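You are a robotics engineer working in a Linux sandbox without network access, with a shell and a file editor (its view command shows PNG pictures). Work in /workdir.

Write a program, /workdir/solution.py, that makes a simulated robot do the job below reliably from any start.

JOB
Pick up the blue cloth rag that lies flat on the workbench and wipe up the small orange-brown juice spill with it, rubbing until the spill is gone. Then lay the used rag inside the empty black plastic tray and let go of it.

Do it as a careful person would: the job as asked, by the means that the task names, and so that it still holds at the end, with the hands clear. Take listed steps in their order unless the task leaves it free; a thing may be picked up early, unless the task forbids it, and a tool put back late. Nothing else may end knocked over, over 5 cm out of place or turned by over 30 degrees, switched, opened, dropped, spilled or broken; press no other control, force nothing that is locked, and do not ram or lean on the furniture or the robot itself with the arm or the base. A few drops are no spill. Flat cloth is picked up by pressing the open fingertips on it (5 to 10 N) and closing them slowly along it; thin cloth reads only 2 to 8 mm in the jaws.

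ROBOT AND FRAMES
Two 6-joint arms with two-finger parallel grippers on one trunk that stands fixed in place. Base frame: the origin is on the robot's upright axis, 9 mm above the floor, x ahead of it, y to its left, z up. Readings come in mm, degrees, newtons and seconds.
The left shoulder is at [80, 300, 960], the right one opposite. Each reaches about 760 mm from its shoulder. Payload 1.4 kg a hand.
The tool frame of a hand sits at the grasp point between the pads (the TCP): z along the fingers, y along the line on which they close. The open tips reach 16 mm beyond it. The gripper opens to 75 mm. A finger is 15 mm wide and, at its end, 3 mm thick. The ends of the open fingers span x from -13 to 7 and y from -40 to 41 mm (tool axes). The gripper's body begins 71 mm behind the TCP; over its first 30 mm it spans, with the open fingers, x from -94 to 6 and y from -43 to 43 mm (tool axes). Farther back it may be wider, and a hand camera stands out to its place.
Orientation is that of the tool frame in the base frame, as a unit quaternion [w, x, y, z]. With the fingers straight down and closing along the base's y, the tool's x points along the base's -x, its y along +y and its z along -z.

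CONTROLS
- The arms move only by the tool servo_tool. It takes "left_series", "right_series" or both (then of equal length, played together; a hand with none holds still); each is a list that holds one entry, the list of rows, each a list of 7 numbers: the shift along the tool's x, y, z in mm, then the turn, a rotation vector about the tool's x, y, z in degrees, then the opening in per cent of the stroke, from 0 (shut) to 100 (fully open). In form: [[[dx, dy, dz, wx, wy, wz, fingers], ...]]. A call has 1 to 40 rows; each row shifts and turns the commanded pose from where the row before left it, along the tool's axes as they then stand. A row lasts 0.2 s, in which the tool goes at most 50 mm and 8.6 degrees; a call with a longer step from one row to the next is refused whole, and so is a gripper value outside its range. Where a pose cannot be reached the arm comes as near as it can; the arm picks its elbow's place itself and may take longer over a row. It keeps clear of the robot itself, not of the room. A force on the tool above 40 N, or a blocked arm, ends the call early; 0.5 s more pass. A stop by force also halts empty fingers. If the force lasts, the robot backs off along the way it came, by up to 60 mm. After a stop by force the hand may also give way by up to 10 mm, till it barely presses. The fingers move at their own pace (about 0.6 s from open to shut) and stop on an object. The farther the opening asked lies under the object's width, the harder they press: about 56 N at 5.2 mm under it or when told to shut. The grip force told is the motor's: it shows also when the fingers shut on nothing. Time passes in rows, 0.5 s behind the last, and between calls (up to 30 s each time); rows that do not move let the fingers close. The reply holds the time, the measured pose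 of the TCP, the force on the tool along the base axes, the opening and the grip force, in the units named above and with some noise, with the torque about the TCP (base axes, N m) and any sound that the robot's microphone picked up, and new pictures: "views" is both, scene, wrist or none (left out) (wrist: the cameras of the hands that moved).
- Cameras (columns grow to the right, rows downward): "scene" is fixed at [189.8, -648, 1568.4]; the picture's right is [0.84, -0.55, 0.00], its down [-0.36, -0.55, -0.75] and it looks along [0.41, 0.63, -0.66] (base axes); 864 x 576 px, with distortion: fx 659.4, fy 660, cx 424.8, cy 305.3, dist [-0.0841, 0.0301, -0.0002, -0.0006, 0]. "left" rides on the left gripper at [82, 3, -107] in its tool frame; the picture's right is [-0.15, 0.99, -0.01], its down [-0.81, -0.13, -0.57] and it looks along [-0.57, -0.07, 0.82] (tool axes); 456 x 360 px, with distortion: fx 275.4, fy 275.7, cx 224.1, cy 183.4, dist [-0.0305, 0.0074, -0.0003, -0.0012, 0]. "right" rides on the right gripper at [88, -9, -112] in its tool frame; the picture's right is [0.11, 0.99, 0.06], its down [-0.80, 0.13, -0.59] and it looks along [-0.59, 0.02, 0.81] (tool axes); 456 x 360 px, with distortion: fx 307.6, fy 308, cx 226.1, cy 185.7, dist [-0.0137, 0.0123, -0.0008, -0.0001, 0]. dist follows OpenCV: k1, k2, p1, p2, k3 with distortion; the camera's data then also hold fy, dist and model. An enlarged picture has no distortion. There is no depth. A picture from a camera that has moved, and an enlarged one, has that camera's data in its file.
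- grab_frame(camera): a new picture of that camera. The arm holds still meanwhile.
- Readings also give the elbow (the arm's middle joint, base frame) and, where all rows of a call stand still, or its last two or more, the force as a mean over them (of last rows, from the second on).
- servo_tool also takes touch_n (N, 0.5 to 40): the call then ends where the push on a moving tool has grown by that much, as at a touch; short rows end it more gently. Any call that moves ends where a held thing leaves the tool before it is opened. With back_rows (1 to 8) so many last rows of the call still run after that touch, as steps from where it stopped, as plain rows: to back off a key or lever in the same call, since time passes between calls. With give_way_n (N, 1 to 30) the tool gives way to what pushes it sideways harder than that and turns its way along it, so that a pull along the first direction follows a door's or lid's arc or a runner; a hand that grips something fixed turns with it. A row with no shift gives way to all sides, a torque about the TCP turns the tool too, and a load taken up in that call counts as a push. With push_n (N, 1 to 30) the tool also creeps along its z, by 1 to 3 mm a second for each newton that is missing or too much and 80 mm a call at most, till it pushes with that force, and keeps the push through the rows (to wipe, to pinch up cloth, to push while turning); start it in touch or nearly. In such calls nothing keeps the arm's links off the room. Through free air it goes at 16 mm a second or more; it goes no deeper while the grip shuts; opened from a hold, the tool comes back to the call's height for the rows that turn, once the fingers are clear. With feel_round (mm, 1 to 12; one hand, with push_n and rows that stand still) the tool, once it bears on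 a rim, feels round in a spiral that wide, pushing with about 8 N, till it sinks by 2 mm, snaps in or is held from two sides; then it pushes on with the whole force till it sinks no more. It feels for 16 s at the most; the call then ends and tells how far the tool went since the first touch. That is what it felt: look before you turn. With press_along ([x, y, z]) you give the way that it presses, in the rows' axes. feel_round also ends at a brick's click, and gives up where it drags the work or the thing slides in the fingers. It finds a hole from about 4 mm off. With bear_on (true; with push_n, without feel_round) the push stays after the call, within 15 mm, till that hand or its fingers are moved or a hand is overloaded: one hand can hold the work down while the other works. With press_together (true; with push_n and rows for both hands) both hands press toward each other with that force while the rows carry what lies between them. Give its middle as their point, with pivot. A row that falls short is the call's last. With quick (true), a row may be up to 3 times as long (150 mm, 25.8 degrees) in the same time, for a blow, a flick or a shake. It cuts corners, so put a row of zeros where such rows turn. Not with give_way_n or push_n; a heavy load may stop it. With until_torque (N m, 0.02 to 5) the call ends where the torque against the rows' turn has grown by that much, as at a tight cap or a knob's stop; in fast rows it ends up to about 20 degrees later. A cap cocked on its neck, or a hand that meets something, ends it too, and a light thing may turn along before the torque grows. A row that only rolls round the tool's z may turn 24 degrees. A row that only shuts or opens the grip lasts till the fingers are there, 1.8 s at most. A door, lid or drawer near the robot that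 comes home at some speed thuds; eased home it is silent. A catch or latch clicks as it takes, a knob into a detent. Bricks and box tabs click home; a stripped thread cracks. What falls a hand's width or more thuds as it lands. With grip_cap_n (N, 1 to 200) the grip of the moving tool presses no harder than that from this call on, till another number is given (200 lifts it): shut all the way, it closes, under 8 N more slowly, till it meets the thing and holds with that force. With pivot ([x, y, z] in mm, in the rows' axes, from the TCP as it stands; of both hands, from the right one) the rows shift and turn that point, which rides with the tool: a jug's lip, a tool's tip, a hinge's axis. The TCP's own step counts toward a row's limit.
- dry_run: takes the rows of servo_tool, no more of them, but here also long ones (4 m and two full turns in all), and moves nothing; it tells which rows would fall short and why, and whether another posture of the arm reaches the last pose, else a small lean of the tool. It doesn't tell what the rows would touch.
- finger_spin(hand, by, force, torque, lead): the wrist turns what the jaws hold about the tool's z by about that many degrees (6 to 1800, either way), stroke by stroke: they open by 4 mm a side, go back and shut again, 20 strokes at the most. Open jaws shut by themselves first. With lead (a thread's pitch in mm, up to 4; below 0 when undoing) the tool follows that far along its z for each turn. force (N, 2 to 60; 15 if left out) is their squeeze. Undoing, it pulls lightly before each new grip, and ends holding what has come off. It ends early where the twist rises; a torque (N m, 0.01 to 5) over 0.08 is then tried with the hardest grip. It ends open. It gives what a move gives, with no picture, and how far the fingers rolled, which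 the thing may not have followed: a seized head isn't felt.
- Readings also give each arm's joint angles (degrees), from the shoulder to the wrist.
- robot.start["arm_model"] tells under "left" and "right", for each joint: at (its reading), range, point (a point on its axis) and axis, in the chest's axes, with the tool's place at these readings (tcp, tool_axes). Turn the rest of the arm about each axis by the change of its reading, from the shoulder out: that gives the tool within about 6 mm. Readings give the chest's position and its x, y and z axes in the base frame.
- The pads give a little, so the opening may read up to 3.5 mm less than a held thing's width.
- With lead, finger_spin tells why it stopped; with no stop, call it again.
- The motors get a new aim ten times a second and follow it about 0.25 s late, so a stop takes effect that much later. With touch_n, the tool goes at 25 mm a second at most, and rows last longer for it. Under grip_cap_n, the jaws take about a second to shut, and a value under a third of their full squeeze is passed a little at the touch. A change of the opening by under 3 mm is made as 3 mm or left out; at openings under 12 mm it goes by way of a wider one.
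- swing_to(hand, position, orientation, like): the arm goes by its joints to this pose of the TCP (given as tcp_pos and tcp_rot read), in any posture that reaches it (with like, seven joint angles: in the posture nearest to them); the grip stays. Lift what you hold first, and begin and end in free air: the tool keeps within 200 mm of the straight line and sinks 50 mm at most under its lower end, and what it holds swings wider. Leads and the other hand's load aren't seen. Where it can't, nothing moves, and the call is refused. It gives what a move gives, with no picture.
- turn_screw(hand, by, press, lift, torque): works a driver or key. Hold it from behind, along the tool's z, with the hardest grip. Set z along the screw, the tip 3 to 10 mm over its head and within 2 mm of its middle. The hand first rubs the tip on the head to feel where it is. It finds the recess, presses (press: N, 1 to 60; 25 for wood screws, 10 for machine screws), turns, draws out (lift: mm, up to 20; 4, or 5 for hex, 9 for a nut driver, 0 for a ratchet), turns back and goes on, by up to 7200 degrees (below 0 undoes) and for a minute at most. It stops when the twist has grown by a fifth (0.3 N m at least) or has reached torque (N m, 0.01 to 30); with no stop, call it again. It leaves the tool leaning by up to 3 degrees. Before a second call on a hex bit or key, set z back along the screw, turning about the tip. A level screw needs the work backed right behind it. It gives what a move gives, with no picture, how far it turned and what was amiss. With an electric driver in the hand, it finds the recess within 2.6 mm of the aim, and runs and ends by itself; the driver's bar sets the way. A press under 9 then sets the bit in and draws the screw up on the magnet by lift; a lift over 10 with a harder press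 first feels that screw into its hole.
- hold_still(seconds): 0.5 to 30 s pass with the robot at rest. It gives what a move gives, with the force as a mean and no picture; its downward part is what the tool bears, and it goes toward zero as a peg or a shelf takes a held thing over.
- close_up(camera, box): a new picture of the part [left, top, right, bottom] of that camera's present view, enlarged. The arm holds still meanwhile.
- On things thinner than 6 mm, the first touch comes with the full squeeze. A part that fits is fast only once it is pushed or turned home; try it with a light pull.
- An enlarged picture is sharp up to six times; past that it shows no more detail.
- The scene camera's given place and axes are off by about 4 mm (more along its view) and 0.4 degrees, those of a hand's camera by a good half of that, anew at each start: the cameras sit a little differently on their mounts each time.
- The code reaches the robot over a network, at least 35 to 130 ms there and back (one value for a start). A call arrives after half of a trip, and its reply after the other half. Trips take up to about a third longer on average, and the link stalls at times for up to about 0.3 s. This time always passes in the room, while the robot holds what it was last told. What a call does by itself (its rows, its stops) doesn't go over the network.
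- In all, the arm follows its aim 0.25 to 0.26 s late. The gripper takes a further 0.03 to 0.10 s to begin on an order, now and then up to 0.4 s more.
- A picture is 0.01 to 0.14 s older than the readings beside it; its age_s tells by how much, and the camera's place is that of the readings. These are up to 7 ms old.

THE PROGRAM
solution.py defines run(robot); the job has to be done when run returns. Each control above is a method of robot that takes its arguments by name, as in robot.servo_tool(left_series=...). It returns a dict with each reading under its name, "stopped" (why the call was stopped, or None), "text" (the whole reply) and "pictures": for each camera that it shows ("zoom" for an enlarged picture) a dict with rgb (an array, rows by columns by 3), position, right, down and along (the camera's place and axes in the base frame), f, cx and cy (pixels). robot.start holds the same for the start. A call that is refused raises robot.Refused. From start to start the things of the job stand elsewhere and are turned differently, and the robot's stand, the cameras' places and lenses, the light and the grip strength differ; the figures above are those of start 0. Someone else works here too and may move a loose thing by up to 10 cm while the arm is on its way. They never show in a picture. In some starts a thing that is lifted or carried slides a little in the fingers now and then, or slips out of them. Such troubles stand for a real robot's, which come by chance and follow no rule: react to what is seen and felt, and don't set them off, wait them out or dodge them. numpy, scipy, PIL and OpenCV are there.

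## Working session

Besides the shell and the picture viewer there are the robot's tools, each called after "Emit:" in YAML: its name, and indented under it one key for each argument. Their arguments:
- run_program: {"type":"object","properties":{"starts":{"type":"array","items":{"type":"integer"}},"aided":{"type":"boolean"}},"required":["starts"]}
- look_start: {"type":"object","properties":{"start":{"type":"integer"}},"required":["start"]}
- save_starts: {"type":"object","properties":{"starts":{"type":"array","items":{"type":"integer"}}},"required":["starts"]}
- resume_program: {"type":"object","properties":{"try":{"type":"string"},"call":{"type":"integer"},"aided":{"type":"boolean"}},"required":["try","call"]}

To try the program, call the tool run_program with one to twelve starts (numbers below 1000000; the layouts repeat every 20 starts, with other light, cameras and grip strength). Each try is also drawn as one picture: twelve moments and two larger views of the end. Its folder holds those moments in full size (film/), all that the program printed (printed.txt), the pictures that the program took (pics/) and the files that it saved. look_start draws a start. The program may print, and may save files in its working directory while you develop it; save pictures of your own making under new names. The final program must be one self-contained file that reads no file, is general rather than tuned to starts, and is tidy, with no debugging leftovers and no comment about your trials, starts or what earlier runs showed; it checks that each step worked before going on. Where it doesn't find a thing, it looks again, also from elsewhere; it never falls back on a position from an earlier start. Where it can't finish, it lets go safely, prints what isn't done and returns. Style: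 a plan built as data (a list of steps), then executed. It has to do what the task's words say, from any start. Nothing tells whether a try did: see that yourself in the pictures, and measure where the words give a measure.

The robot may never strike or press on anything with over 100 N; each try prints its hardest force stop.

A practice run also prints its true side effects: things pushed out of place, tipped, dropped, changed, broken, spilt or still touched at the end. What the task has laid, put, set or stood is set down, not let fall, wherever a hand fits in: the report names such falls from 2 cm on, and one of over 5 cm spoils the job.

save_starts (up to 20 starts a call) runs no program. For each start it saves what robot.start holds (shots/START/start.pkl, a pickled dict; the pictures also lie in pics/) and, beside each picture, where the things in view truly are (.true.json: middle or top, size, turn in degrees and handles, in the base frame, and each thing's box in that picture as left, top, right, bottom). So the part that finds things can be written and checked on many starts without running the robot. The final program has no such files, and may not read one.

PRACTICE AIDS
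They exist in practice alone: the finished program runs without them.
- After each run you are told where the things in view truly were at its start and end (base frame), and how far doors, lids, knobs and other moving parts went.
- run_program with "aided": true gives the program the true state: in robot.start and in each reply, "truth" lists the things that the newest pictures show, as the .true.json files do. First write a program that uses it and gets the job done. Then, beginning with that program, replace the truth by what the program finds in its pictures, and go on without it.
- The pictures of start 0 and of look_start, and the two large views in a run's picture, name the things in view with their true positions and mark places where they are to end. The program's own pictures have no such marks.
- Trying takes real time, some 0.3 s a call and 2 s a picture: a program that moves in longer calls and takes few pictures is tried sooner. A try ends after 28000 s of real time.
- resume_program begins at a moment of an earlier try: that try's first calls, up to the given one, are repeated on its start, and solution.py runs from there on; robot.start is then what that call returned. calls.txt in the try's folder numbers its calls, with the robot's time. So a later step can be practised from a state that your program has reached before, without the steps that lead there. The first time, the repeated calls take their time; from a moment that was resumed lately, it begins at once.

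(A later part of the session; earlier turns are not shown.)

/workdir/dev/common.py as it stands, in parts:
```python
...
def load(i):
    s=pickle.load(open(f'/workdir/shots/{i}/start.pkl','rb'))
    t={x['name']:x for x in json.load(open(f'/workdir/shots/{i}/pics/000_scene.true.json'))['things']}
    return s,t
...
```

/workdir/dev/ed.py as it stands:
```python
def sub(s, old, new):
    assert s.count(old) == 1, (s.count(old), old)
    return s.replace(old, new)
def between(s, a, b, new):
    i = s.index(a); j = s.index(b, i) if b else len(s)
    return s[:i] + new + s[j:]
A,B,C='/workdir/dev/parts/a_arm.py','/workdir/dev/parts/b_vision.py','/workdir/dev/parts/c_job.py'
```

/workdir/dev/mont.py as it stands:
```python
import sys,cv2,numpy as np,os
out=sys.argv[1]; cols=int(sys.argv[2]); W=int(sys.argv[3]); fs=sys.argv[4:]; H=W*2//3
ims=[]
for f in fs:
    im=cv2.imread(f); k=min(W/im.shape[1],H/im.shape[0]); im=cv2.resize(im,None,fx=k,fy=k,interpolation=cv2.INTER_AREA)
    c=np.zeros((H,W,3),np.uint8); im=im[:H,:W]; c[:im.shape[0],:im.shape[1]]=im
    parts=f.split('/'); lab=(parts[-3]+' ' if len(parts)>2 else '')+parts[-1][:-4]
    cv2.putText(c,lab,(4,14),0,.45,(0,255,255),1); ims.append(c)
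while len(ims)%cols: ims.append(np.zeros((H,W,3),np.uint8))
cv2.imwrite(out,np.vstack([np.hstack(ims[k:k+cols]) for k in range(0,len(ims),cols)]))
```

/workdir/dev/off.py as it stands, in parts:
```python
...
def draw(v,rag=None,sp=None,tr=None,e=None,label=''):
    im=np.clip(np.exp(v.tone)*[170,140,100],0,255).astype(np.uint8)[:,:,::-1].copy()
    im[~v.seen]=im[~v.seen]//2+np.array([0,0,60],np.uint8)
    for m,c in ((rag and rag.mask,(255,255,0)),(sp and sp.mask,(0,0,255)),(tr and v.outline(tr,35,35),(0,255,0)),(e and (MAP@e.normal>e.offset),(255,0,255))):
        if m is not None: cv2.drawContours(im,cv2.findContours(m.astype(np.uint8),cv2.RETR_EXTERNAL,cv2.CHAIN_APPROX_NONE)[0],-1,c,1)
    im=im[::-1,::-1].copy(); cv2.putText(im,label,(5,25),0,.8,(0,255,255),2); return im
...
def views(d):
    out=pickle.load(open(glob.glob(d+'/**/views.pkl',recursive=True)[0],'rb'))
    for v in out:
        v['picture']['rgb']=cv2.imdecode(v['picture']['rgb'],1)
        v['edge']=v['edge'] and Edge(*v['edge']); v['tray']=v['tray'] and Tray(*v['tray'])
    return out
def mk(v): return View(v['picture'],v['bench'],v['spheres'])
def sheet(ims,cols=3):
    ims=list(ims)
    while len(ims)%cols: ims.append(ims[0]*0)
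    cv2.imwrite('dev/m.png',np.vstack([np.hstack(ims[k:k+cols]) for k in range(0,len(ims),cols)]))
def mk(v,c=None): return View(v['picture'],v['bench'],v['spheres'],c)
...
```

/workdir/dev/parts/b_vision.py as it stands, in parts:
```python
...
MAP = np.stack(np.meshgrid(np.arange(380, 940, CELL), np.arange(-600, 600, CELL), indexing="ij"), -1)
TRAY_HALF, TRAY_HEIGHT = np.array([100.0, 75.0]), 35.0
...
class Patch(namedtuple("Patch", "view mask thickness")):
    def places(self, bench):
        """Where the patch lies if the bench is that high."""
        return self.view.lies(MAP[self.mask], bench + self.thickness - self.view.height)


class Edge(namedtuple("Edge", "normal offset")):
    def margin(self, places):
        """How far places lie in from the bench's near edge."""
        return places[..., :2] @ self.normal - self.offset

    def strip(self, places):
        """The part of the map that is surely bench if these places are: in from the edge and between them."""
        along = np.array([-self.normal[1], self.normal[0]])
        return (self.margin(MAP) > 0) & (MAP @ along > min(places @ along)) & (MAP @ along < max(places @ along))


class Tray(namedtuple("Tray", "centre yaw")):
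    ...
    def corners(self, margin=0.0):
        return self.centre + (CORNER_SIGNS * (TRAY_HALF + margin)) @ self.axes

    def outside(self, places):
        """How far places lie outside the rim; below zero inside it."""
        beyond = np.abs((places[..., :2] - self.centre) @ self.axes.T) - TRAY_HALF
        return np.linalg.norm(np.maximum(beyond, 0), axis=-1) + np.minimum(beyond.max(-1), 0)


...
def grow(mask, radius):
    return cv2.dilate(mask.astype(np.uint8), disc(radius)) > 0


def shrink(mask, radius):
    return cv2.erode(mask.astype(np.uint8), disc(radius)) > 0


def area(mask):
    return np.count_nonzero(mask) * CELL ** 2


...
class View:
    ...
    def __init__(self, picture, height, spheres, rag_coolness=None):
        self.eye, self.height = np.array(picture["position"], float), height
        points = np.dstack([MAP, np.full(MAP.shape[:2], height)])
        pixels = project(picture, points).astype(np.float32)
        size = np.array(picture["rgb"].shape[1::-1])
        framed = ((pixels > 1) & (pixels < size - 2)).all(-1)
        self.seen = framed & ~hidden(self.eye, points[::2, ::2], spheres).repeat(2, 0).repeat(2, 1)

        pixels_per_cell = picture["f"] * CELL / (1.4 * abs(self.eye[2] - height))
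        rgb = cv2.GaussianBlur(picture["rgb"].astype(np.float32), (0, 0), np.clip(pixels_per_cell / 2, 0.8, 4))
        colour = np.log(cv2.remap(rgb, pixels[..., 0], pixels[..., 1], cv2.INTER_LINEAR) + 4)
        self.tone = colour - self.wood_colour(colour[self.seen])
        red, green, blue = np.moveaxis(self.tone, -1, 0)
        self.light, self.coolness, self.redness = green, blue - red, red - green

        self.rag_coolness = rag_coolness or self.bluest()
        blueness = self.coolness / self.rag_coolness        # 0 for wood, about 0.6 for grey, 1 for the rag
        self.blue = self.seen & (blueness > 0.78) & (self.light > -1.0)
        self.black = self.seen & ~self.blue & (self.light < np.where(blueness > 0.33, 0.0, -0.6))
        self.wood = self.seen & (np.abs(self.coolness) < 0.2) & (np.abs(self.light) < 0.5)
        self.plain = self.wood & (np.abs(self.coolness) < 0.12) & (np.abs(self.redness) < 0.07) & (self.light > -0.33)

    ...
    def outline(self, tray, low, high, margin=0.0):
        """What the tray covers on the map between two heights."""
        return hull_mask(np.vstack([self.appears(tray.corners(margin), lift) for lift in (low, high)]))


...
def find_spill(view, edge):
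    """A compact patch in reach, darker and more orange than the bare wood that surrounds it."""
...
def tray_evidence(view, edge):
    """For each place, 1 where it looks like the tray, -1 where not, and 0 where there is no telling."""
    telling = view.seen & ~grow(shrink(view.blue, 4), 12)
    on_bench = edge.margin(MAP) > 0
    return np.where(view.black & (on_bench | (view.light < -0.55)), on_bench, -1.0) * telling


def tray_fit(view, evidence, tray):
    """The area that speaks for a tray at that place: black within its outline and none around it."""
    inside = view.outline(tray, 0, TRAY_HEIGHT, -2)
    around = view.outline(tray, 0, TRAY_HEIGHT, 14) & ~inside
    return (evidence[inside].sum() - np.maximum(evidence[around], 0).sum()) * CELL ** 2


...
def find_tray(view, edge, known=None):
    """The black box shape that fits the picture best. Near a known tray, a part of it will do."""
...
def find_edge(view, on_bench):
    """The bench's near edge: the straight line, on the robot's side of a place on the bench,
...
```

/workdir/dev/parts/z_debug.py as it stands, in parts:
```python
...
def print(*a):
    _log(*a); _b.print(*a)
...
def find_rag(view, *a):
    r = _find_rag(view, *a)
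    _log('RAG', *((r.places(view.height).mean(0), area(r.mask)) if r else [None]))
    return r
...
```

View /workdir/runs/021_start63/film.png

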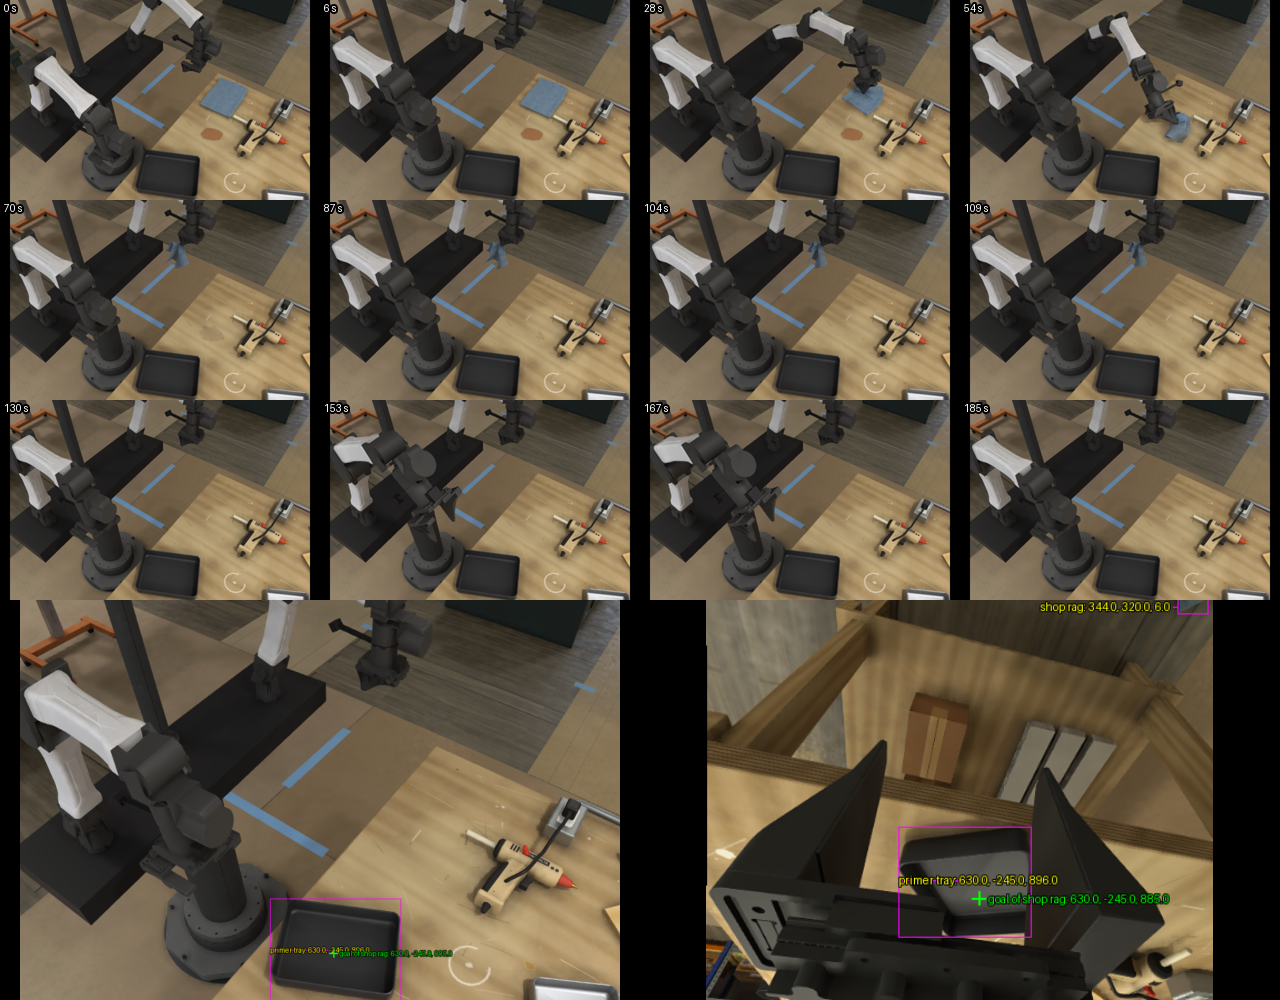

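```bash
cd /workdir; cut -c1-170 runs/021_start63/log.txt | sed -n 16,60p
```

```text
#11 t=13 l bear_down<pinch<take_rag n=7 aim=[629. 220. 851.] 25/0 off=[12. -1. 46.] F=[ 2.  0. 10.] gap=74.9 gf=0.1
#12 VIEW 4 look<pinch<take_rag<pick_up_rag
#13 t=28 l gather<pinch<take_rag n=13 aim=[629. 220. 851.] 25/0 off=[16. -8. 44.] F=[-7.  0.  6.] gap=5.2 gf=13.7
#14 t=29 l gather<pinch<take_rag n=2 aim=[629. 220. 851.] 25/0 off=[16. -8. 44.] F=[-3. -0.  8.] gap=4.2 gf=53.9
#15 t=31 l travel<rise<pinch n=8 aim=[ 645.  213. 1031.] 45/0 off=[ -0.  -0. -11.] F=[-1.  0. -3.] gap=4.2 gf=54.5
#16 t=34 l travel<lower_rag<lower_rag n=14 aim=[ 600.   32. 1031.] 50/80 off=[  1.   1. -11.] F=[ 1. -1. -2.] gap=3.9 gf=53.0
#17 t=37 l lower_rag<lower_rag<rub n=10 aim=[632.  17. 901.] 50/80 off=[ 2. -1. 20.] F=[-5.  2.  4.] gap=3.9 gf=53.4
#18 t=38 l bear_down<rub<rub n=3 aim=[620.  22. 879.] 46/80 off=[13. -7. 38.] F=[-2.  1.  4.] gap=3.9 gf=53.9
FIRED droprub
#26 t=63 l rub<rub<wipe_up_spill n=81 aim=[604. -11. 879.] 46/80 off=[20. -7. 32.] F=[ 6. -4.  3.] gap=1.3 gf=57.0
#27 t=65 l travel<rise<rub n=7 aim=[ 600.   -5. 1031.] 46/80 off=[-1.  1. -6.] F=[-6.  5. -4.] gap=1.0 gf=56.3
Setback while trying to wipe up the spill: the rag slipped out of the fingers
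#28 t=70 l travel<swing<rest n=18 aim=[360. 300. 985.] 1/0 off=[ 2. -0. -2.] F=[8. 0. 3.] gap=1.3 gf=57.4
#29 VIEW 5 look<search<locate_rag<locate_rag
RAG None
#30 VIEW 6 look<search<locate_rag<locate_rag
RAG None
#31 t=72 r travel<swing<hand_views n=7 aim=[ 530. -300. 1121.] 38/0 off=[-3.  0.  1.] F=[-6. -0. -4.] gap=74.9 gf=0.0
#32 VIEW 7 look<hand_views<search<locate_rag
RAG None
#33 t=74 r travel<swing<hand_views n=7 aim=[ 475.  -79. 1121.] 38/0 off=[-2. -1.  1.] F=[-9. -4. -9.] gap=74.9 gf=0.1
#34 VIEW 8 look<hand_views<search<locate_rag
RAG None
#35 t=77 r travel<swing<rest n=9 aim=[ 360. -300.  985.] 1/0 off=[1. 0. 1.] F=[-1.  0. -0.] gap=74.9 gf=0.1
Setback while trying to pick up the rag: the rag is not to be seen
#36 t=78 l travel<rise<lower_rag n=2 aim=[ 362.  300. 1031.] 11/0 off=[-3.  0. -5.] F=[ 1.  0. -3.] gap=1.3 gf=57.4
#37 t=82 l travel<lower_rag<lower_rag n=19 aim=[ 600.   32. 1031.] 50/80 off=[-3.  4.  0.] F=[-1.  0.  0.] gap=1.0 gf=57.1
Setback while trying to wipe up the spill: the rag slipped out of the fingers
#38 t=87 l travel<swing<rest n=20 aim=[360. 300. 985.] 1/0 off=[ 2. -1. -3.] F=[8. 0. 2.] gap=1.3 gf=56.8
#39 VIEW 9 look<search<locate_rag<locate_rag
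RAG None
#40 VIEW 10 look<search<locate_rag<locate_rag
RAG None
#41 t=90 r travel<swing<hand_views n=7 aim=[ 530. -300. 1121.] 38/0 off=[-3.  1.  1.] F=[ 0. -0.  1.] gap=74.9 gf=0.0
#42 VIEW 11 look<hand_views<search<locate_rag
RAG None
#43 t=92 r travel<swing<hand_views n=7 aim=[ 475.  -79. 1121.] 38/0 off=[-0. -2.  1.] F=[-6. -3. -8.] gap=74.9 gf=0.1
#44 VIEW 12 look<hand_views<search<locate_rag
RAG None
#45 t=94 r travel<swing<rest n=9 aim=[ 360. -300.  985.] 1/0 off=[ 3. -0.  1.] F=[ 4. -1.  2.] gap=74.9 gf=0.1
Setback while trying to pick up the rag: the rag is not to be seen
#46 t=95 l travel<rise<lower_rag n=2 aim=[ 362.  299. 1031.] 11/0 off=[-2.  0. -4.] F=[ 2. -0.  1.] gap=1.3 gf=57.0
#47 t=100 l travel<lower_rag<lower_rag n=19 aim=[ 600.   32. 1031.] 50/80 off=[-5.  5. -3.] F=[-5.  2. -1.] gap=1.0 gf=56.6
Setback while trying to wipe up the spill: the rag slipped out of the fingers
#48 t=104 l travel<swing<rest n=20 aim=[360. 300. 985.] 1/0 off=[ 3.  0. -4.] F=[4. 0. 1.] gap=0.8 gf=56.7
```

```bash
cd /workdir; cat runs/016_*/log.txt runs/021_*/log.txt | grep -o 'gap=[0-9.]* gf=[0-9.]*' | awk -F'[= ]' '$2<12 && $4>3 {print $2}' | sort -n | uniq -c | awk '{printf "%s:%s ",$2,$1}'; echo
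cat > /tmp/t8.py <<'EOF'
exec(open('dev/off.py').read())
ims=[]
def add(d,ks):
    vs=views(d); c=mk(vs[0]).rag_coolness
    for k in ks:
        v=vs[k]; w=mk(v,c); t=find_tray(w,v['edge'],v['tray'])
        im=draw(w,find_rag(w,v['edge']),None,t,v['edge'])[:,230:].copy(); cv2.putText(im,d[-2:]+' %d '%k+v['who'].split('<')[1][:8],(5,25),0,.7,(0,255,255),2); ims.append(im)
    print([(k,v['who'].split('<')[1][:8]) for k,v in enumerate(vs)])
add('runs/021_start67',[7,8,10,11,12,-2]); add('runs/021_start65',[-2]); add('runs/021_start66',[-2]); add('runs/021_start72',[-1]);add('runs/021_start70',[-4,-2]); add('runs/021_start60',[-2])
sheet(ims,4)
EOF
python3 /tmp/t8.py; python3 dev/mont.py dev/m2.png 2 700 runs/021_start65/film/11_* runs/021_start67/film/11_* runs/021_start72/film/11_* runs/021_start66/film/11_*
```

```text
0.0:58 0.8:5 1.0:3 1.3:5 3.9:3 4.2:49 4.3:67 4.4:12 4.5:10 4.6:1 4.7:1 5.0:2 5.2:1 5.3:4 5.5:17 5.6:2 5.7:5 5.8:16 5.9:17 6.0:12 6.2:13 6.3:3 6.4:2 6.5:7 6.6:1 6.7:2 6.8:14 7.0:6 7.1:4 7.2:4 7.3:3 7.4:3 7.5:2 7.6:4 7.7:3 7.8:14 7.9:3 8.0:3 8.1:2 8.2:7 8.3:4 8.4:6 8.5:5 8.6:1 8.7:3 8.8:4 9.0:3 9.1:1 9.3:5 9.6:1 10.1:2 10.3:1 10.6:2 10.7:3 10.8:2 11.1:3 11.4:2 
[(0, 'search'), (1, 'search'), (2, 'search'), (3, 'pinch'), (4, 'pinch'), (5, 'inspect_'), (6, 'set_down'), (7, 'search'), (8, 'pinch'), (9, 'pinch'), (10, 'lay_rag_'), (11, 'lay_rag_'), (12, 'lay_rag_'), (13, 'lay_rag_'), (14, 'lay_rag_'), (15, 'lay_rag_'), (16, 'search'), (17, 'inspect_')]
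[(0, 'search'), (1, 'search'), (2, 'search'), (3, 'pinch'), (4, 'pinch'), (5, 'inspect_'), (6, 'set_down'), (7, 'search'), (8, 'pinch'), (9, 'pinch'), (10, 'lay_rag_'), (11, 'search'), (12, 'inspect_')]
[(0, 'search'), (1, 'search'), (2, 'search'), (3, 'pinch'), (4, 'pinch'), (5, 'inspect_'), (6, 'set_down'), (7, 'search'), (8, 'pinch'), (9, 'pinch'), (10, 'lay_rag_'), (11, 'lay_rag_'), (12, 'search'), (13, 'inspect_')]
[(0, 'search'), (1, 'search'), (2, 'search'), (3, 'pinch'), (4, 'pinch'), (5, 'inspect_'), (6, 'set_down'), (7, 'search'), (8, 'pinch'), (9, 'pinch'), (10, 'search'), (11, 'search'), (12, 'search'), (13, 'search'), (14, 'search'), (15, 'search')]
[(0, 'search'), (1, 'search'), (2, 'search'), (3, 'pinch'), (4, 'search'), (5, 'search'), (6, 'pinch'), (7, 'pinch'), (8, 'inspect_'), (9, 'set_down'), (10, 'search'), (11, 'pinch'), (12, 'pinch'), (13, 'lay_rag_'), (14, 'lay_rag_'), (15, 'search'), (16, 'inspect_')]
[(0, 'search'), (1, 'search'), (2, 'search'), (3, 'pinch'), (4, 'pinch'), (5, 'inspect_'), (6, 'set_down'), (7, 'search'), (8, 'pinch'), (9, 'pinch'), (10, 'lay_rag_'), (11, 'search'), (12, 'inspect_')]
```

View /workdir/dev/m.png

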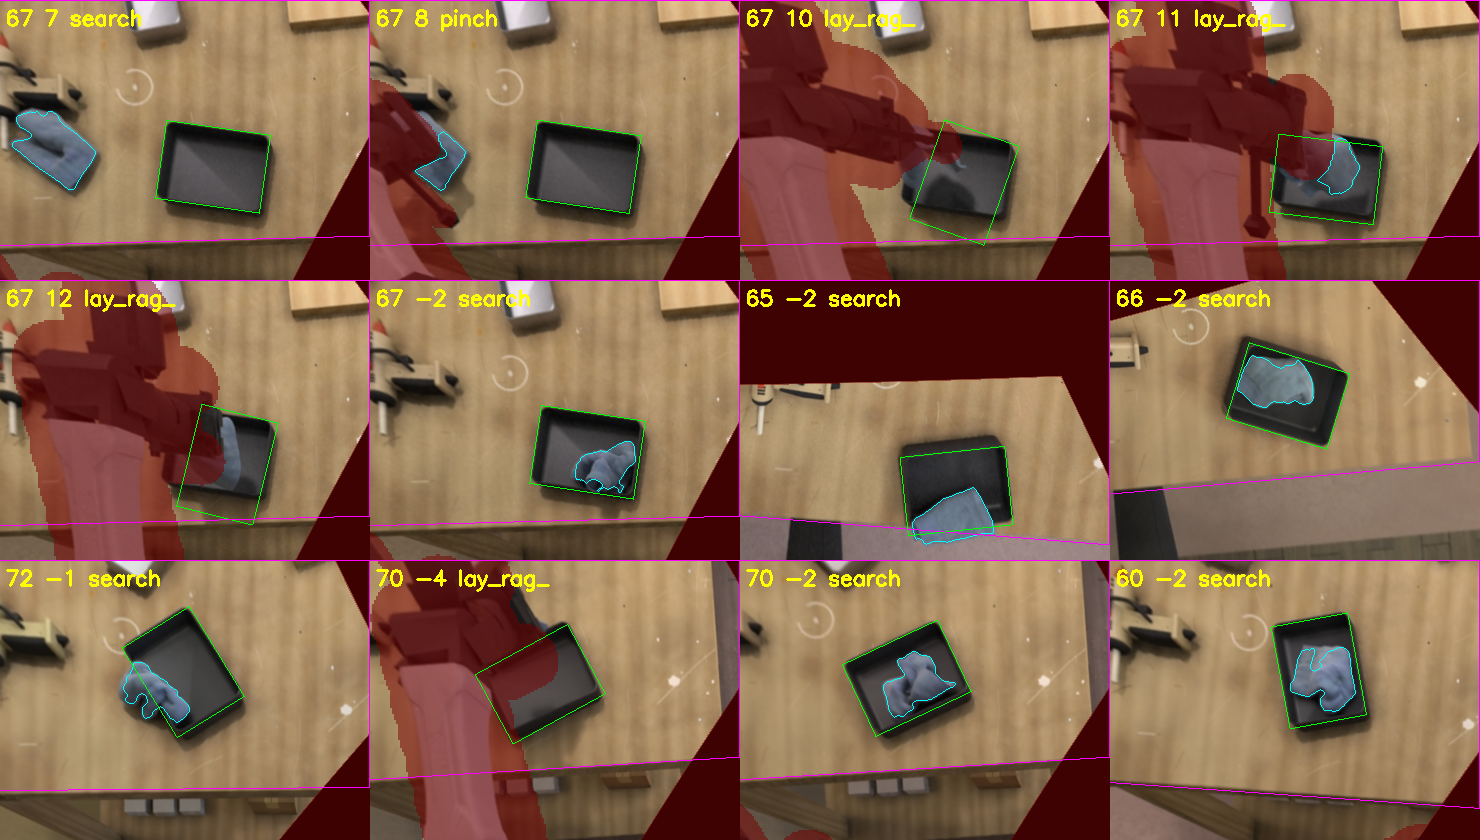

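View /workdir/dev/m2.png

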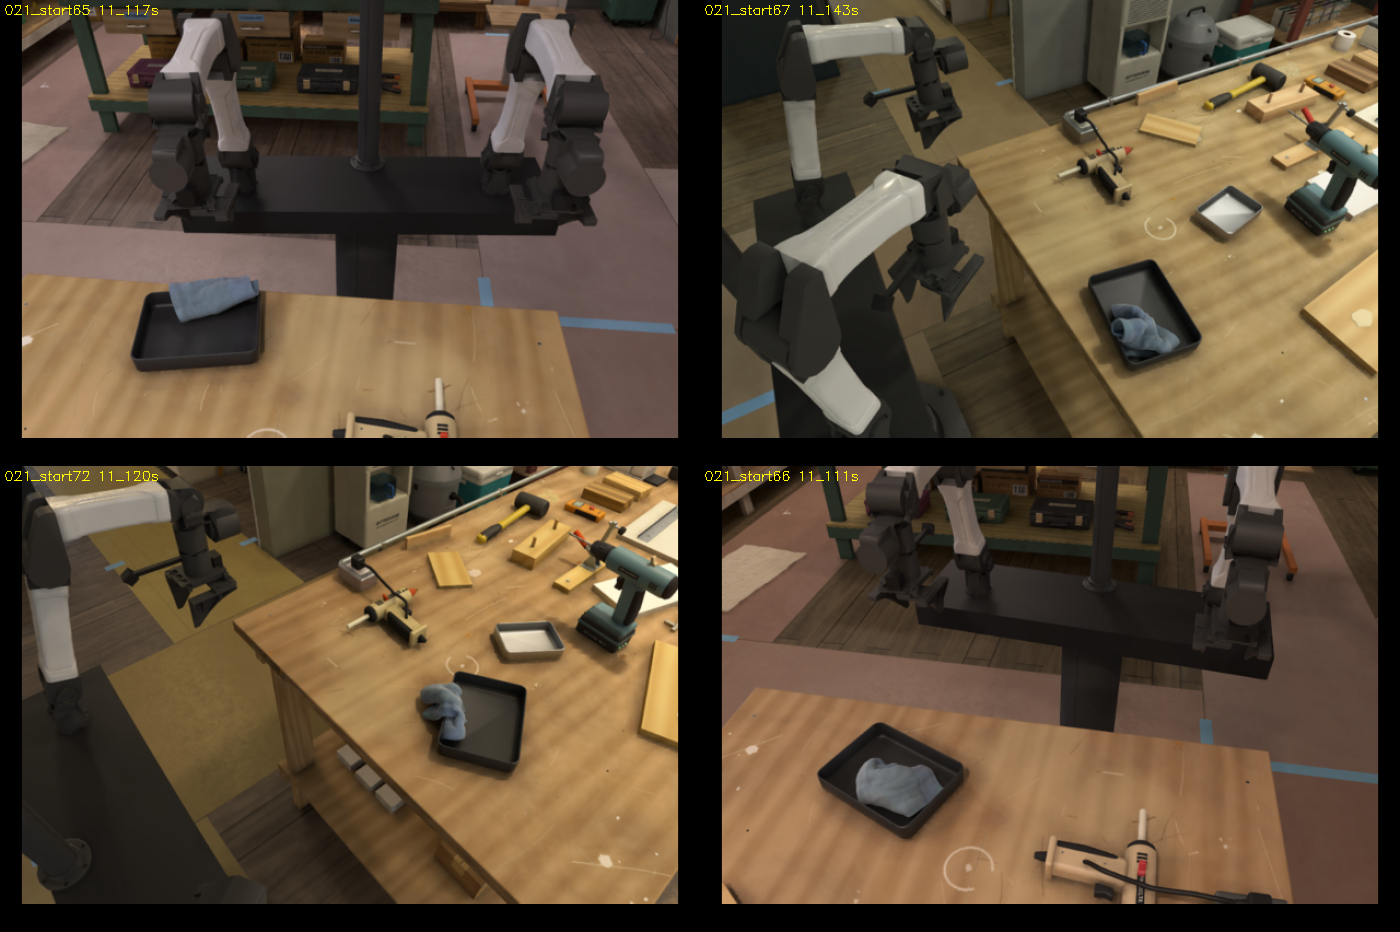

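```bash
cd /workdir; cat > /tmp/t9.py <<'EOF'
exec(open('dev/off.py').read())
np.set_printoptions(precision=2)
for d in sorted(glob.glob('runs/016_*')+glob.glob('runs/021_*')):
    vs=views(d); v0=mk(vs[0]); c=v0.rag_coolness
    ks=[k for k,v in enumerate(vs) if v['who'].split('<')[1]=='lay_rag_in_tray']
    if not ks: continue
    k=ks[0]; k0=max(j for j in range(k) if vs[j]['who'].split('<')[1]=='search')
    vs[k0]['bench']=vs[k]['bench']
    a=mk(vs[k0],c); b=mk(vs[k],c); e=vs[k]['edge']; t=find_tray(a,e)
    out=a.outline(t,0,35,100)&~a.outline(t,0,35,12)&a.plain&b.seen&~grow(b.blue,10)&(e.margin(MAP)>10)
    sh=shrink(out&(b.light<a.light-0.15),3)
    ins=a.outline(t,0,35,-6)
    bl=a.coolness/c
    print(d[5:],'tray blue',np.percentile(bl[ins&(a.light>-1)],[3,50,97]),'light',np.percentile(a.light[ins],[25,50,97]),'| shadow',area(sh),*( [np.percentile(b.coolness[sh]/c,[50,90,99]),np.percentile(b.light[sh],[1,10,50])] if sh.any() else []))
EOF
python3 /tmp/t9.py
```

```text
016_start10 tray blue [0.52 0.58 0.61] light [-1.07 -0.9  -0.69] | shadow 2436.0 [-0.01  0.03  0.14] [-0.72 -0.6  -0.45]
016_start14 tray blue [0.17 0.63 0.7 ] light [-1.25 -1.16 -0.95] | shadow 0.0
016_start15 tray blue [0.54 0.59 0.63] light [-0.95 -0.84 -0.64] | shadow 1304.0 [0.04 0.07 0.08] [-0.29 -0.27 -0.25]
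016_start19 tray blue [0.29 0.61 0.67] light [-1.21 -1.11 -0.86] | shadow 0.0
016_start21 tray blue [0.55 0.58 0.6 ] light [-1.24 -0.73 -0.41] | shadow 6204.0 [-0.02  0.    0.02] [-0.72 -0.58 -0.44]
016_start31 tray blue [0.09 0.61 0.64] light [-1.06 -0.71 -0.57] | shadow 2892.0 [-0.03  0.    0.05] [-0.56 -0.48 -0.34]
016_start38 tray blue [0.57 0.61 0.64] light [-1.41 -1.15 -0.89] | shadow 0.0
016_start5 tray blue [0.47 0.57 0.61] light [-1.22 -1.08 -0.8 ] | shadow 0.0
016_start52 tray blue [0.6  0.63 0.66] light [-1.29 -0.98 -0.72] | shadow 6640.0 [-0.04 -0.    0.01] [-0.61 -0.53 -0.45]
016_start7 tray blue [0.6  0.63 0.66] light [-1.31 -0.82 -0.52] | shadow 0.0
016_start8 tray blue [0.55 0.59 0.6 ] light [-1.48 -0.61 -0.41] | shadow 2064.0 [-0.02  0.52  0.59] [-1.84 -1.41 -0.48]
016_start9 tray blue [0.28 0.62 0.64] light [-1.33 -1.17 -0.91] | shadow 0.0
021_start60 tray blue [0.56 0.63 0.65] light [-1.31 -0.92 -0.59] | shadow 4928.0 [-0.05 -0.02 -0.  ] [-0.62 -0.5  -0.36]
021_start61 tray blue [0.24 0.64 0.7 ] light [-1.27 -1.16 -0.96] | shadow 2548.0 [-0.01  0.04  0.07] [-0.46 -0.42 -0.35]
021_start62 tray blue [0.54 0.58 0.61] light [-1.62 -1.11 -0.64] | shadow 6668.0 [-0.04 -0.01  0.03] [-0.58 -0.51 -0.38]
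021_start64 tray blue [0.5  0.63 1.  ] light [-1.27 -1.07  0.  ] | shadow 0.0
021_start65 tray blue [0.25 0.66 0.7 ] light [-1.25 -1.12 -0.74] | shadow 0.0
021_start66 tray blue [0.34 0.62 0.64] light [-1.26 -1.07 -0.86] | shadow 5024.0 [0.   0.04 0.07] [-0.49 -0.46 -0.39]
021_start67 tray blue [0.15 0.61 0.64] light [-1.38 -0.78 -0.43] | shadow 820.0 [-0.06 -0.01  0.01] [-0.76 -0.72 -0.65]
021_start69 tray blue [0.58 0.62 0.65] light [-1.36 -0.95 -0.69] | shadow 0.0
021_start70 tray blue [0.56 0.59 0.6 ] light [-1.51 -0.83 -0.56] | shadow 5892.0 [-0.01  0.5   0.58] [-1.8  -1.28 -0.49]
```

```bash
cd /workdir; cat > /tmp/t10.py <<'EOF'
exec(open('dev/off.py').read())
ims=[]
def add(d,ks):
    vs=views(d); c=mk(vs[0]).rag_coolness
    for k in ks:
        v=vs[k]; w=mk(v,c); t=find_tray(w,v['edge'],v['tray']); ev=tray_evidence(w,v['edge'])
        print(d,k,v['bench'],v['tray'],t, tray_fit(w,ev,v['tray']), t and tray_fit(w,ev,t))
        ims.append(draw(w,None,None,v['tray'],v['edge'],d[-2:]+' %d'%k))
        e=np.dstack([((ev+1)*127).astype(np.uint8)]*3)[::-1,::-1].copy()
        for tt,col in ((v['tray'],(0,255,0)),(t,(0,0,255))):
          if tt: cv2.drawContours(e,cv2.findContours(w.outline(tt,0,35)[::-1,::-1].astype(np.uint8),cv2.RETR_EXTERNAL,cv2.CHAIN_APPROX_NONE)[0],-1,col,1)
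        ims.append(e)
add('runs/021_start67',[9,10,-2]);add('runs/021_start70',[-4])
sheet(ims,2)
EOF
python3 /tmp/t10.py; sed -n 36,56p runs/021_start67/log.txt | cut -c1-170
```

```text
runs/021_start67 9 884.739473162844 Tray(centre=array([ 590., -300.]), yaw=np.float64(81.0534661813715)) Tray(centre=array([ 588., -303.]), yaw=np.float64(81.51871023117943)) 30452.0 32088.0
runs/021_start67 10 901.6656427713335 Tray(centre=array([ 590., -300.]), yaw=np.float64(81.0534661813715)) Tray(centre=array([ 557., -324.]), yaw=np.float64(160.3754691921401)) 16284.0 24160.0
runs/021_start67 -2 901.6656427713335 Tray(centre=array([ 549., -331.]), yaw=np.float64(170.77453129824272)) Tray(centre=array([ 577., -311.]), yaw=np.float64(81.37631797192178)) 11588.0 21604.0
runs/021_start70 -4 885.0112528187572 Tray(centre=array([ 683., -208.]), yaw=np.float64(114.50821374880803)) Tray(centre=array([ 667., -218.]), yaw=np.float64(118.62210965681032)) 15976.0 19440.0
#31 t=80 l set_fingers<let_go<set_down n=1 aim=[665.   0. 921.] 44/80 off=[ 3. -2.  4.] F=[-4.  2. -1.] gap=75.0 gf=0.1
#32 t=82 l let_go<set_down<take_rag n=7 aim=[ 647.   10. 1025.] 49/80 off=[ 2.  1. -5.] F=[ 6. -3.  1.] gap=75.0 gf=0.0
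#33 t=84 l set_fingers<let_go<set_down n=1 aim=[ 647.   10. 1025.] 49/80 off=[ 1. -1. -6.] F=[-1.  0. -1.] gap=0.0 gf=43.5
#34 t=88 l travel<swing<rest n=20 aim=[360. 300. 985.] 1/0 off=[ 3.  0. -1.] F=[ 5. -0.  2.] gap=74.7 gf=0.0
#35 VIEW 7 look<search<locate_rag<locate_rag
RAG [635.6  19. ] 15124.0
#36 t=92 r travel<swing<pinch n=12 aim=[609.   7. 975.] 46/0 off=[-1. -1.  2.] F=[-13.  -7.  -5.] gap=75.0 gf=0.0
#37 t=93 r pinch<take_rag<pass_rag_to_tray_side n=3 aim=[609.   7. 924.] 42/0 off=[-0.  0.  8.] F=[-8. -5. -0.] gap=75.0 gf=0.0
#38 VIEW 8 look<pinch<take_rag<pass_rag_to_tray_side
#39 t=96 r bear_down<pinch<take_rag n=7 aim=[595.  -1. 864.] 34/0 off=[13.  8. 44.] F=[-1.  1.  7.] gap=75.0 gf=0.0
#40 VIEW 9 look<pinch<take_rag<pass_rag_to_tray_side
#41 t=107 r gather<pinch<take_rag n=13 aim=[595.  -1. 864.] 34/0 off=[19.  7. 44.] F=[-5. -3.  5.] gap=6.5 gf=57.0
#42 t=108 r gather<pinch<take_rag n=2 aim=[595.  -1. 864.] 34/0 off=[19.  7. 44.] F=[-4. -2.  4.] gap=6.5 gf=56.2
#43 t=110 r travel<rise<pinch n=8 aim=[ 603.   -0. 1042.] 52/0 off=[ -3.   0. -16.] F=[-7. -4. -6.] gap=6.2 gf=56.5
#44 t=113 r travel<lay_rag_in_tray<_faillay n=11 aim=[ 580. -300. 1062.] 30/-75 off=[-2.  3.  1.] F=[9. 1. 5.] gap=5.6 gf=57.4
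#45 VIEW 10 look<lay_rag_in_tray<_faillay
#45 TRAY [ 590.  -299.5] 81 -> [ 557.2 -324.2] 160 lay_rag_in_tray<_faillay
#46 t=117 r travel<lay_rag_in_tray<_faillay n=14 aim=[ 547. -324. 1062.] 31/15 off=[ 1.  2. -2.] F=[ 8. -1.  6.] gap=5.6 gf=57.5
#47 VIEW 11 look<lay_rag_in_tray<_faillay
#47 TRAY [ 557.2 -324.2] 160 -> [ 563.1 -308.2] 83 lay_rag_in_tray<_faillay
#48 t=120 r travel<lay_rag_in_tray<_faillay n=11 aim=[ 553. -308. 1062.] 23/90 off=[ 1.  1. -5.] F=[11. -1.  5.] gap=5.3 gf=57.6
```

View /workdir/dev/m.png

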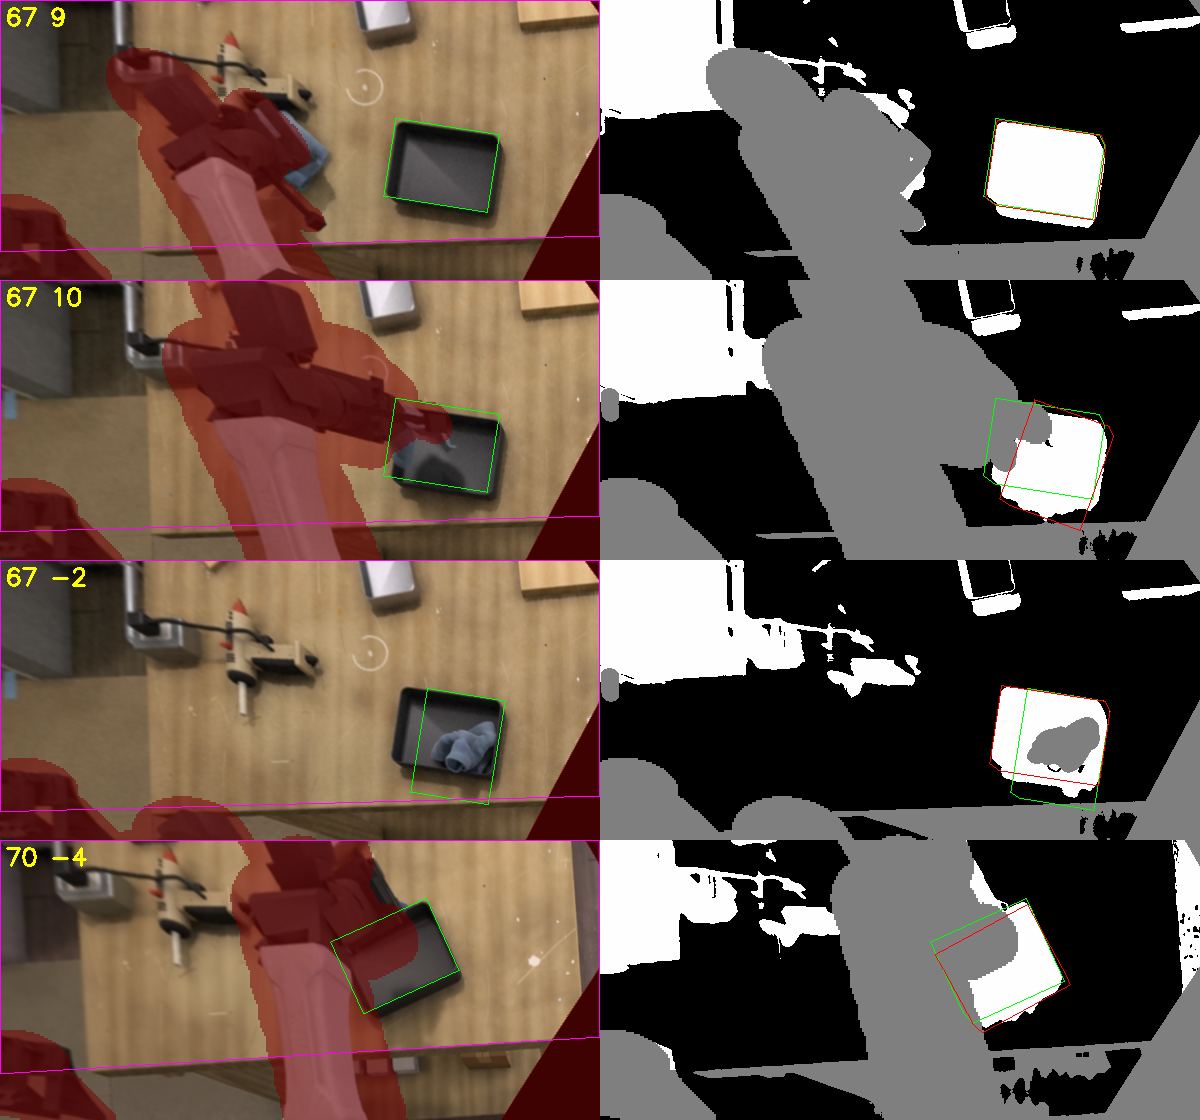

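```bash
cd /workdir; cat > /tmp/t11.py <<'EOF'
exec(open('dev/off.py').read())
for d in sorted(glob.glob('runs/016_*')+glob.glob('runs/021_*')):
    vs=pickle.load(open(d+'/views.pkl','rb')); i=int(d.split('start')[1]); _,t=common.load(i)
    z=t['primer tray']['foot_top_z']
    bs=[]
    for v in vs:
        if not bs or v['bench']!=bs[-1]: bs.append(v['bench'])
    print(d[5:],z,t['shop rag']['centre'][2],np.round(np.array(bs[1:])-z[0]))
EOF
python3 /tmp/t11.py
```

```text
016_start10 [881.0, 916.0] 884.0 [-0.  4.]
016_start14 [886.0, 921.0] 889.0 [1. 4.]
016_start15 [881.0, 916.0] 884.0 [2. 3. 3. 2.]
016_start19 [875.0, 910.0] 879.0 [ 3. -1.]
016_start21 [876.0, 911.0] 879.0 [ 1. -6.]
016_start31 [876.0, 911.0] 879.0 [-2. 11.]
016_start38 [880.0, 915.0] 883.0 [-4.  0.]
016_start5 [883.0, 918.0] 886.0 [-2.  3.]
016_start52 [883.0, 918.0] 886.0 [ 1. 10.]
016_start7 [888.0, 923.0] 892.0 [-3.]
016_start8 [878.0, 913.0] 881.0 [-5.  3.]
016_start9 [871.0, 906.0] 874.0 [ 3. -2.]
021_start60 [871.0, 906.0] 874.0 [-2. -1.]
021_start61 [876.0, 911.0] 879.0 [ 3. -1.]
021_start62 [888.0, 923.0] 891.0 [2. 2. 2.]
021_start63 [878.0, 913.0] 881.0 [13.]
021_start64 [883.0, 918.0] 886.0 [-3.  0. -3.]
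021_start65 [883.0, 918.0] 886.0 [-1.  1.]
021_start66 [884.0, 919.0] 887.0 [-2.  5.]
021_start67 [888.0, 923.0] 892.0 [-3. 14.]
021_start68 [878.0, 913.0] 881.0 [-4.  5.]
021_start69 [871.0, 906.0] 874.0 [4. 2.]
021_start70 [881.0, 916.0] 884.0 [-0.  4.]
021_start72 [883.0, 918.0] 886.0 [ 1. 11.]
```

```bash
cd /workdir; python3 - <<'EOF'
exec(open('dev/ed.py').read())
s=open(B).read()
s=sub(s,"(self.light < np.where(blueness > 0.33, 0.0, -0.6))","(self.light < np.interp(blueness, [0.05, 0.35], [-1.2, 0.0]))")
open(B,'w').write(s)
EOF
cat > /tmp/t12.py <<'EOF'
exec(open('dev/off.py').read())
ims=[]
for d in sorted(glob.glob('runs/021_*')):
    vs=views(d); v=mk(vs[0]); rag=find_rag(v); e=find_edge(v,rag.places(880).mean(0)); tr=find_tray(v,e); sp=find_spill(v,e)
    top = grow(rag.mask | sp.mask, 8) | v.outline(tr, 0, TRAY_HEIGHT, 15)
    top |= v.plain
    things = np.vstack([rag.places(880), sp.places(880), tr.corners()])
    top = shrink(grow(top, 4), 4) & e.strip(things)
    im=draw(v,None,sp,tr,None,d[-2:])
    cv2.drawContours(im,cv2.findContours(top[::-1,::-1].astype(np.uint8),cv2.RETR_LIST,cv2.CHAIN_APPROX_NONE)[0],-1,(255,0,0),1)
    ims.append(im)
sheet(ims,3)
for d in sorted(glob.glob('runs/016_*')+glob.glob('runs/021_*')):
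    vs=views(d); c=mk(vs[0]).rag_coolness
    v=[v for v in vs if v['who'].split('<')[1]=='search'][-1]; w=mk(v,c); rag=find_rag(w,v['edge']); t=find_tray(w,v['edge'],v['tray'])
    if not rag or not t: print(d,rag is None,t is None); continue
    rim=w.outline(t,35,35,0); band=rim&~w.outline(t,35,35,-4)
    print(d[5:],'out %.3f'%(area(rag.mask&~rim)/area(rag.mask)),'rim mm %.0f'%(area(band&rag.mask)/4),'middle %.0f'%t.outside(rag.places(v['bench']).mean(0)))
EOF
python3 /tmp/t12.py
```

```text
016_start10 out 0.000 rim mm 0 middle -74
016_start14 out 0.000 rim mm 13 middle -61
016_start15 out 0.000 rim mm 0 middle -70
016_start19 out 0.000 rim mm 0 middle -67
016_start21 out 0.000 rim mm 5 middle -53
016_start31 out 0.000 rim mm 0 middle -66
016_start38 out 0.004 rim mm 44 middle -73
016_start5 out 0.000 rim mm 0 middle -68
016_start52 out 0.000 rim mm 18 middle -64
runs/016_start7 True True
016_start8 out 0.000 rim mm 0 middle -73
016_start9 out 0.000 rim mm 0 middle -62
021_start60 out 0.000 rim mm 0 middle -70
021_start61 out 0.000 rim mm 12 middle -72
021_start62 out 0.000 rim mm 0 middle -71
runs/021_start63 True False
021_start64 out 0.000 rim mm 0 middle -50
021_start65 out 0.157 rim mm 178 middle -7
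021_start66 out 0.000 rim mm 26 middle -68
021_start67 out 0.000 rim mm 0 middle -60
021_start68 out 1.000 rim mm 0 middle 90
021_start69 out 0.000 rim mm 0 middle -59
021_start70 out 0.000 rim mm 0 middle -68
021_start72 out 0.365 rim mm 110 middle -5
```

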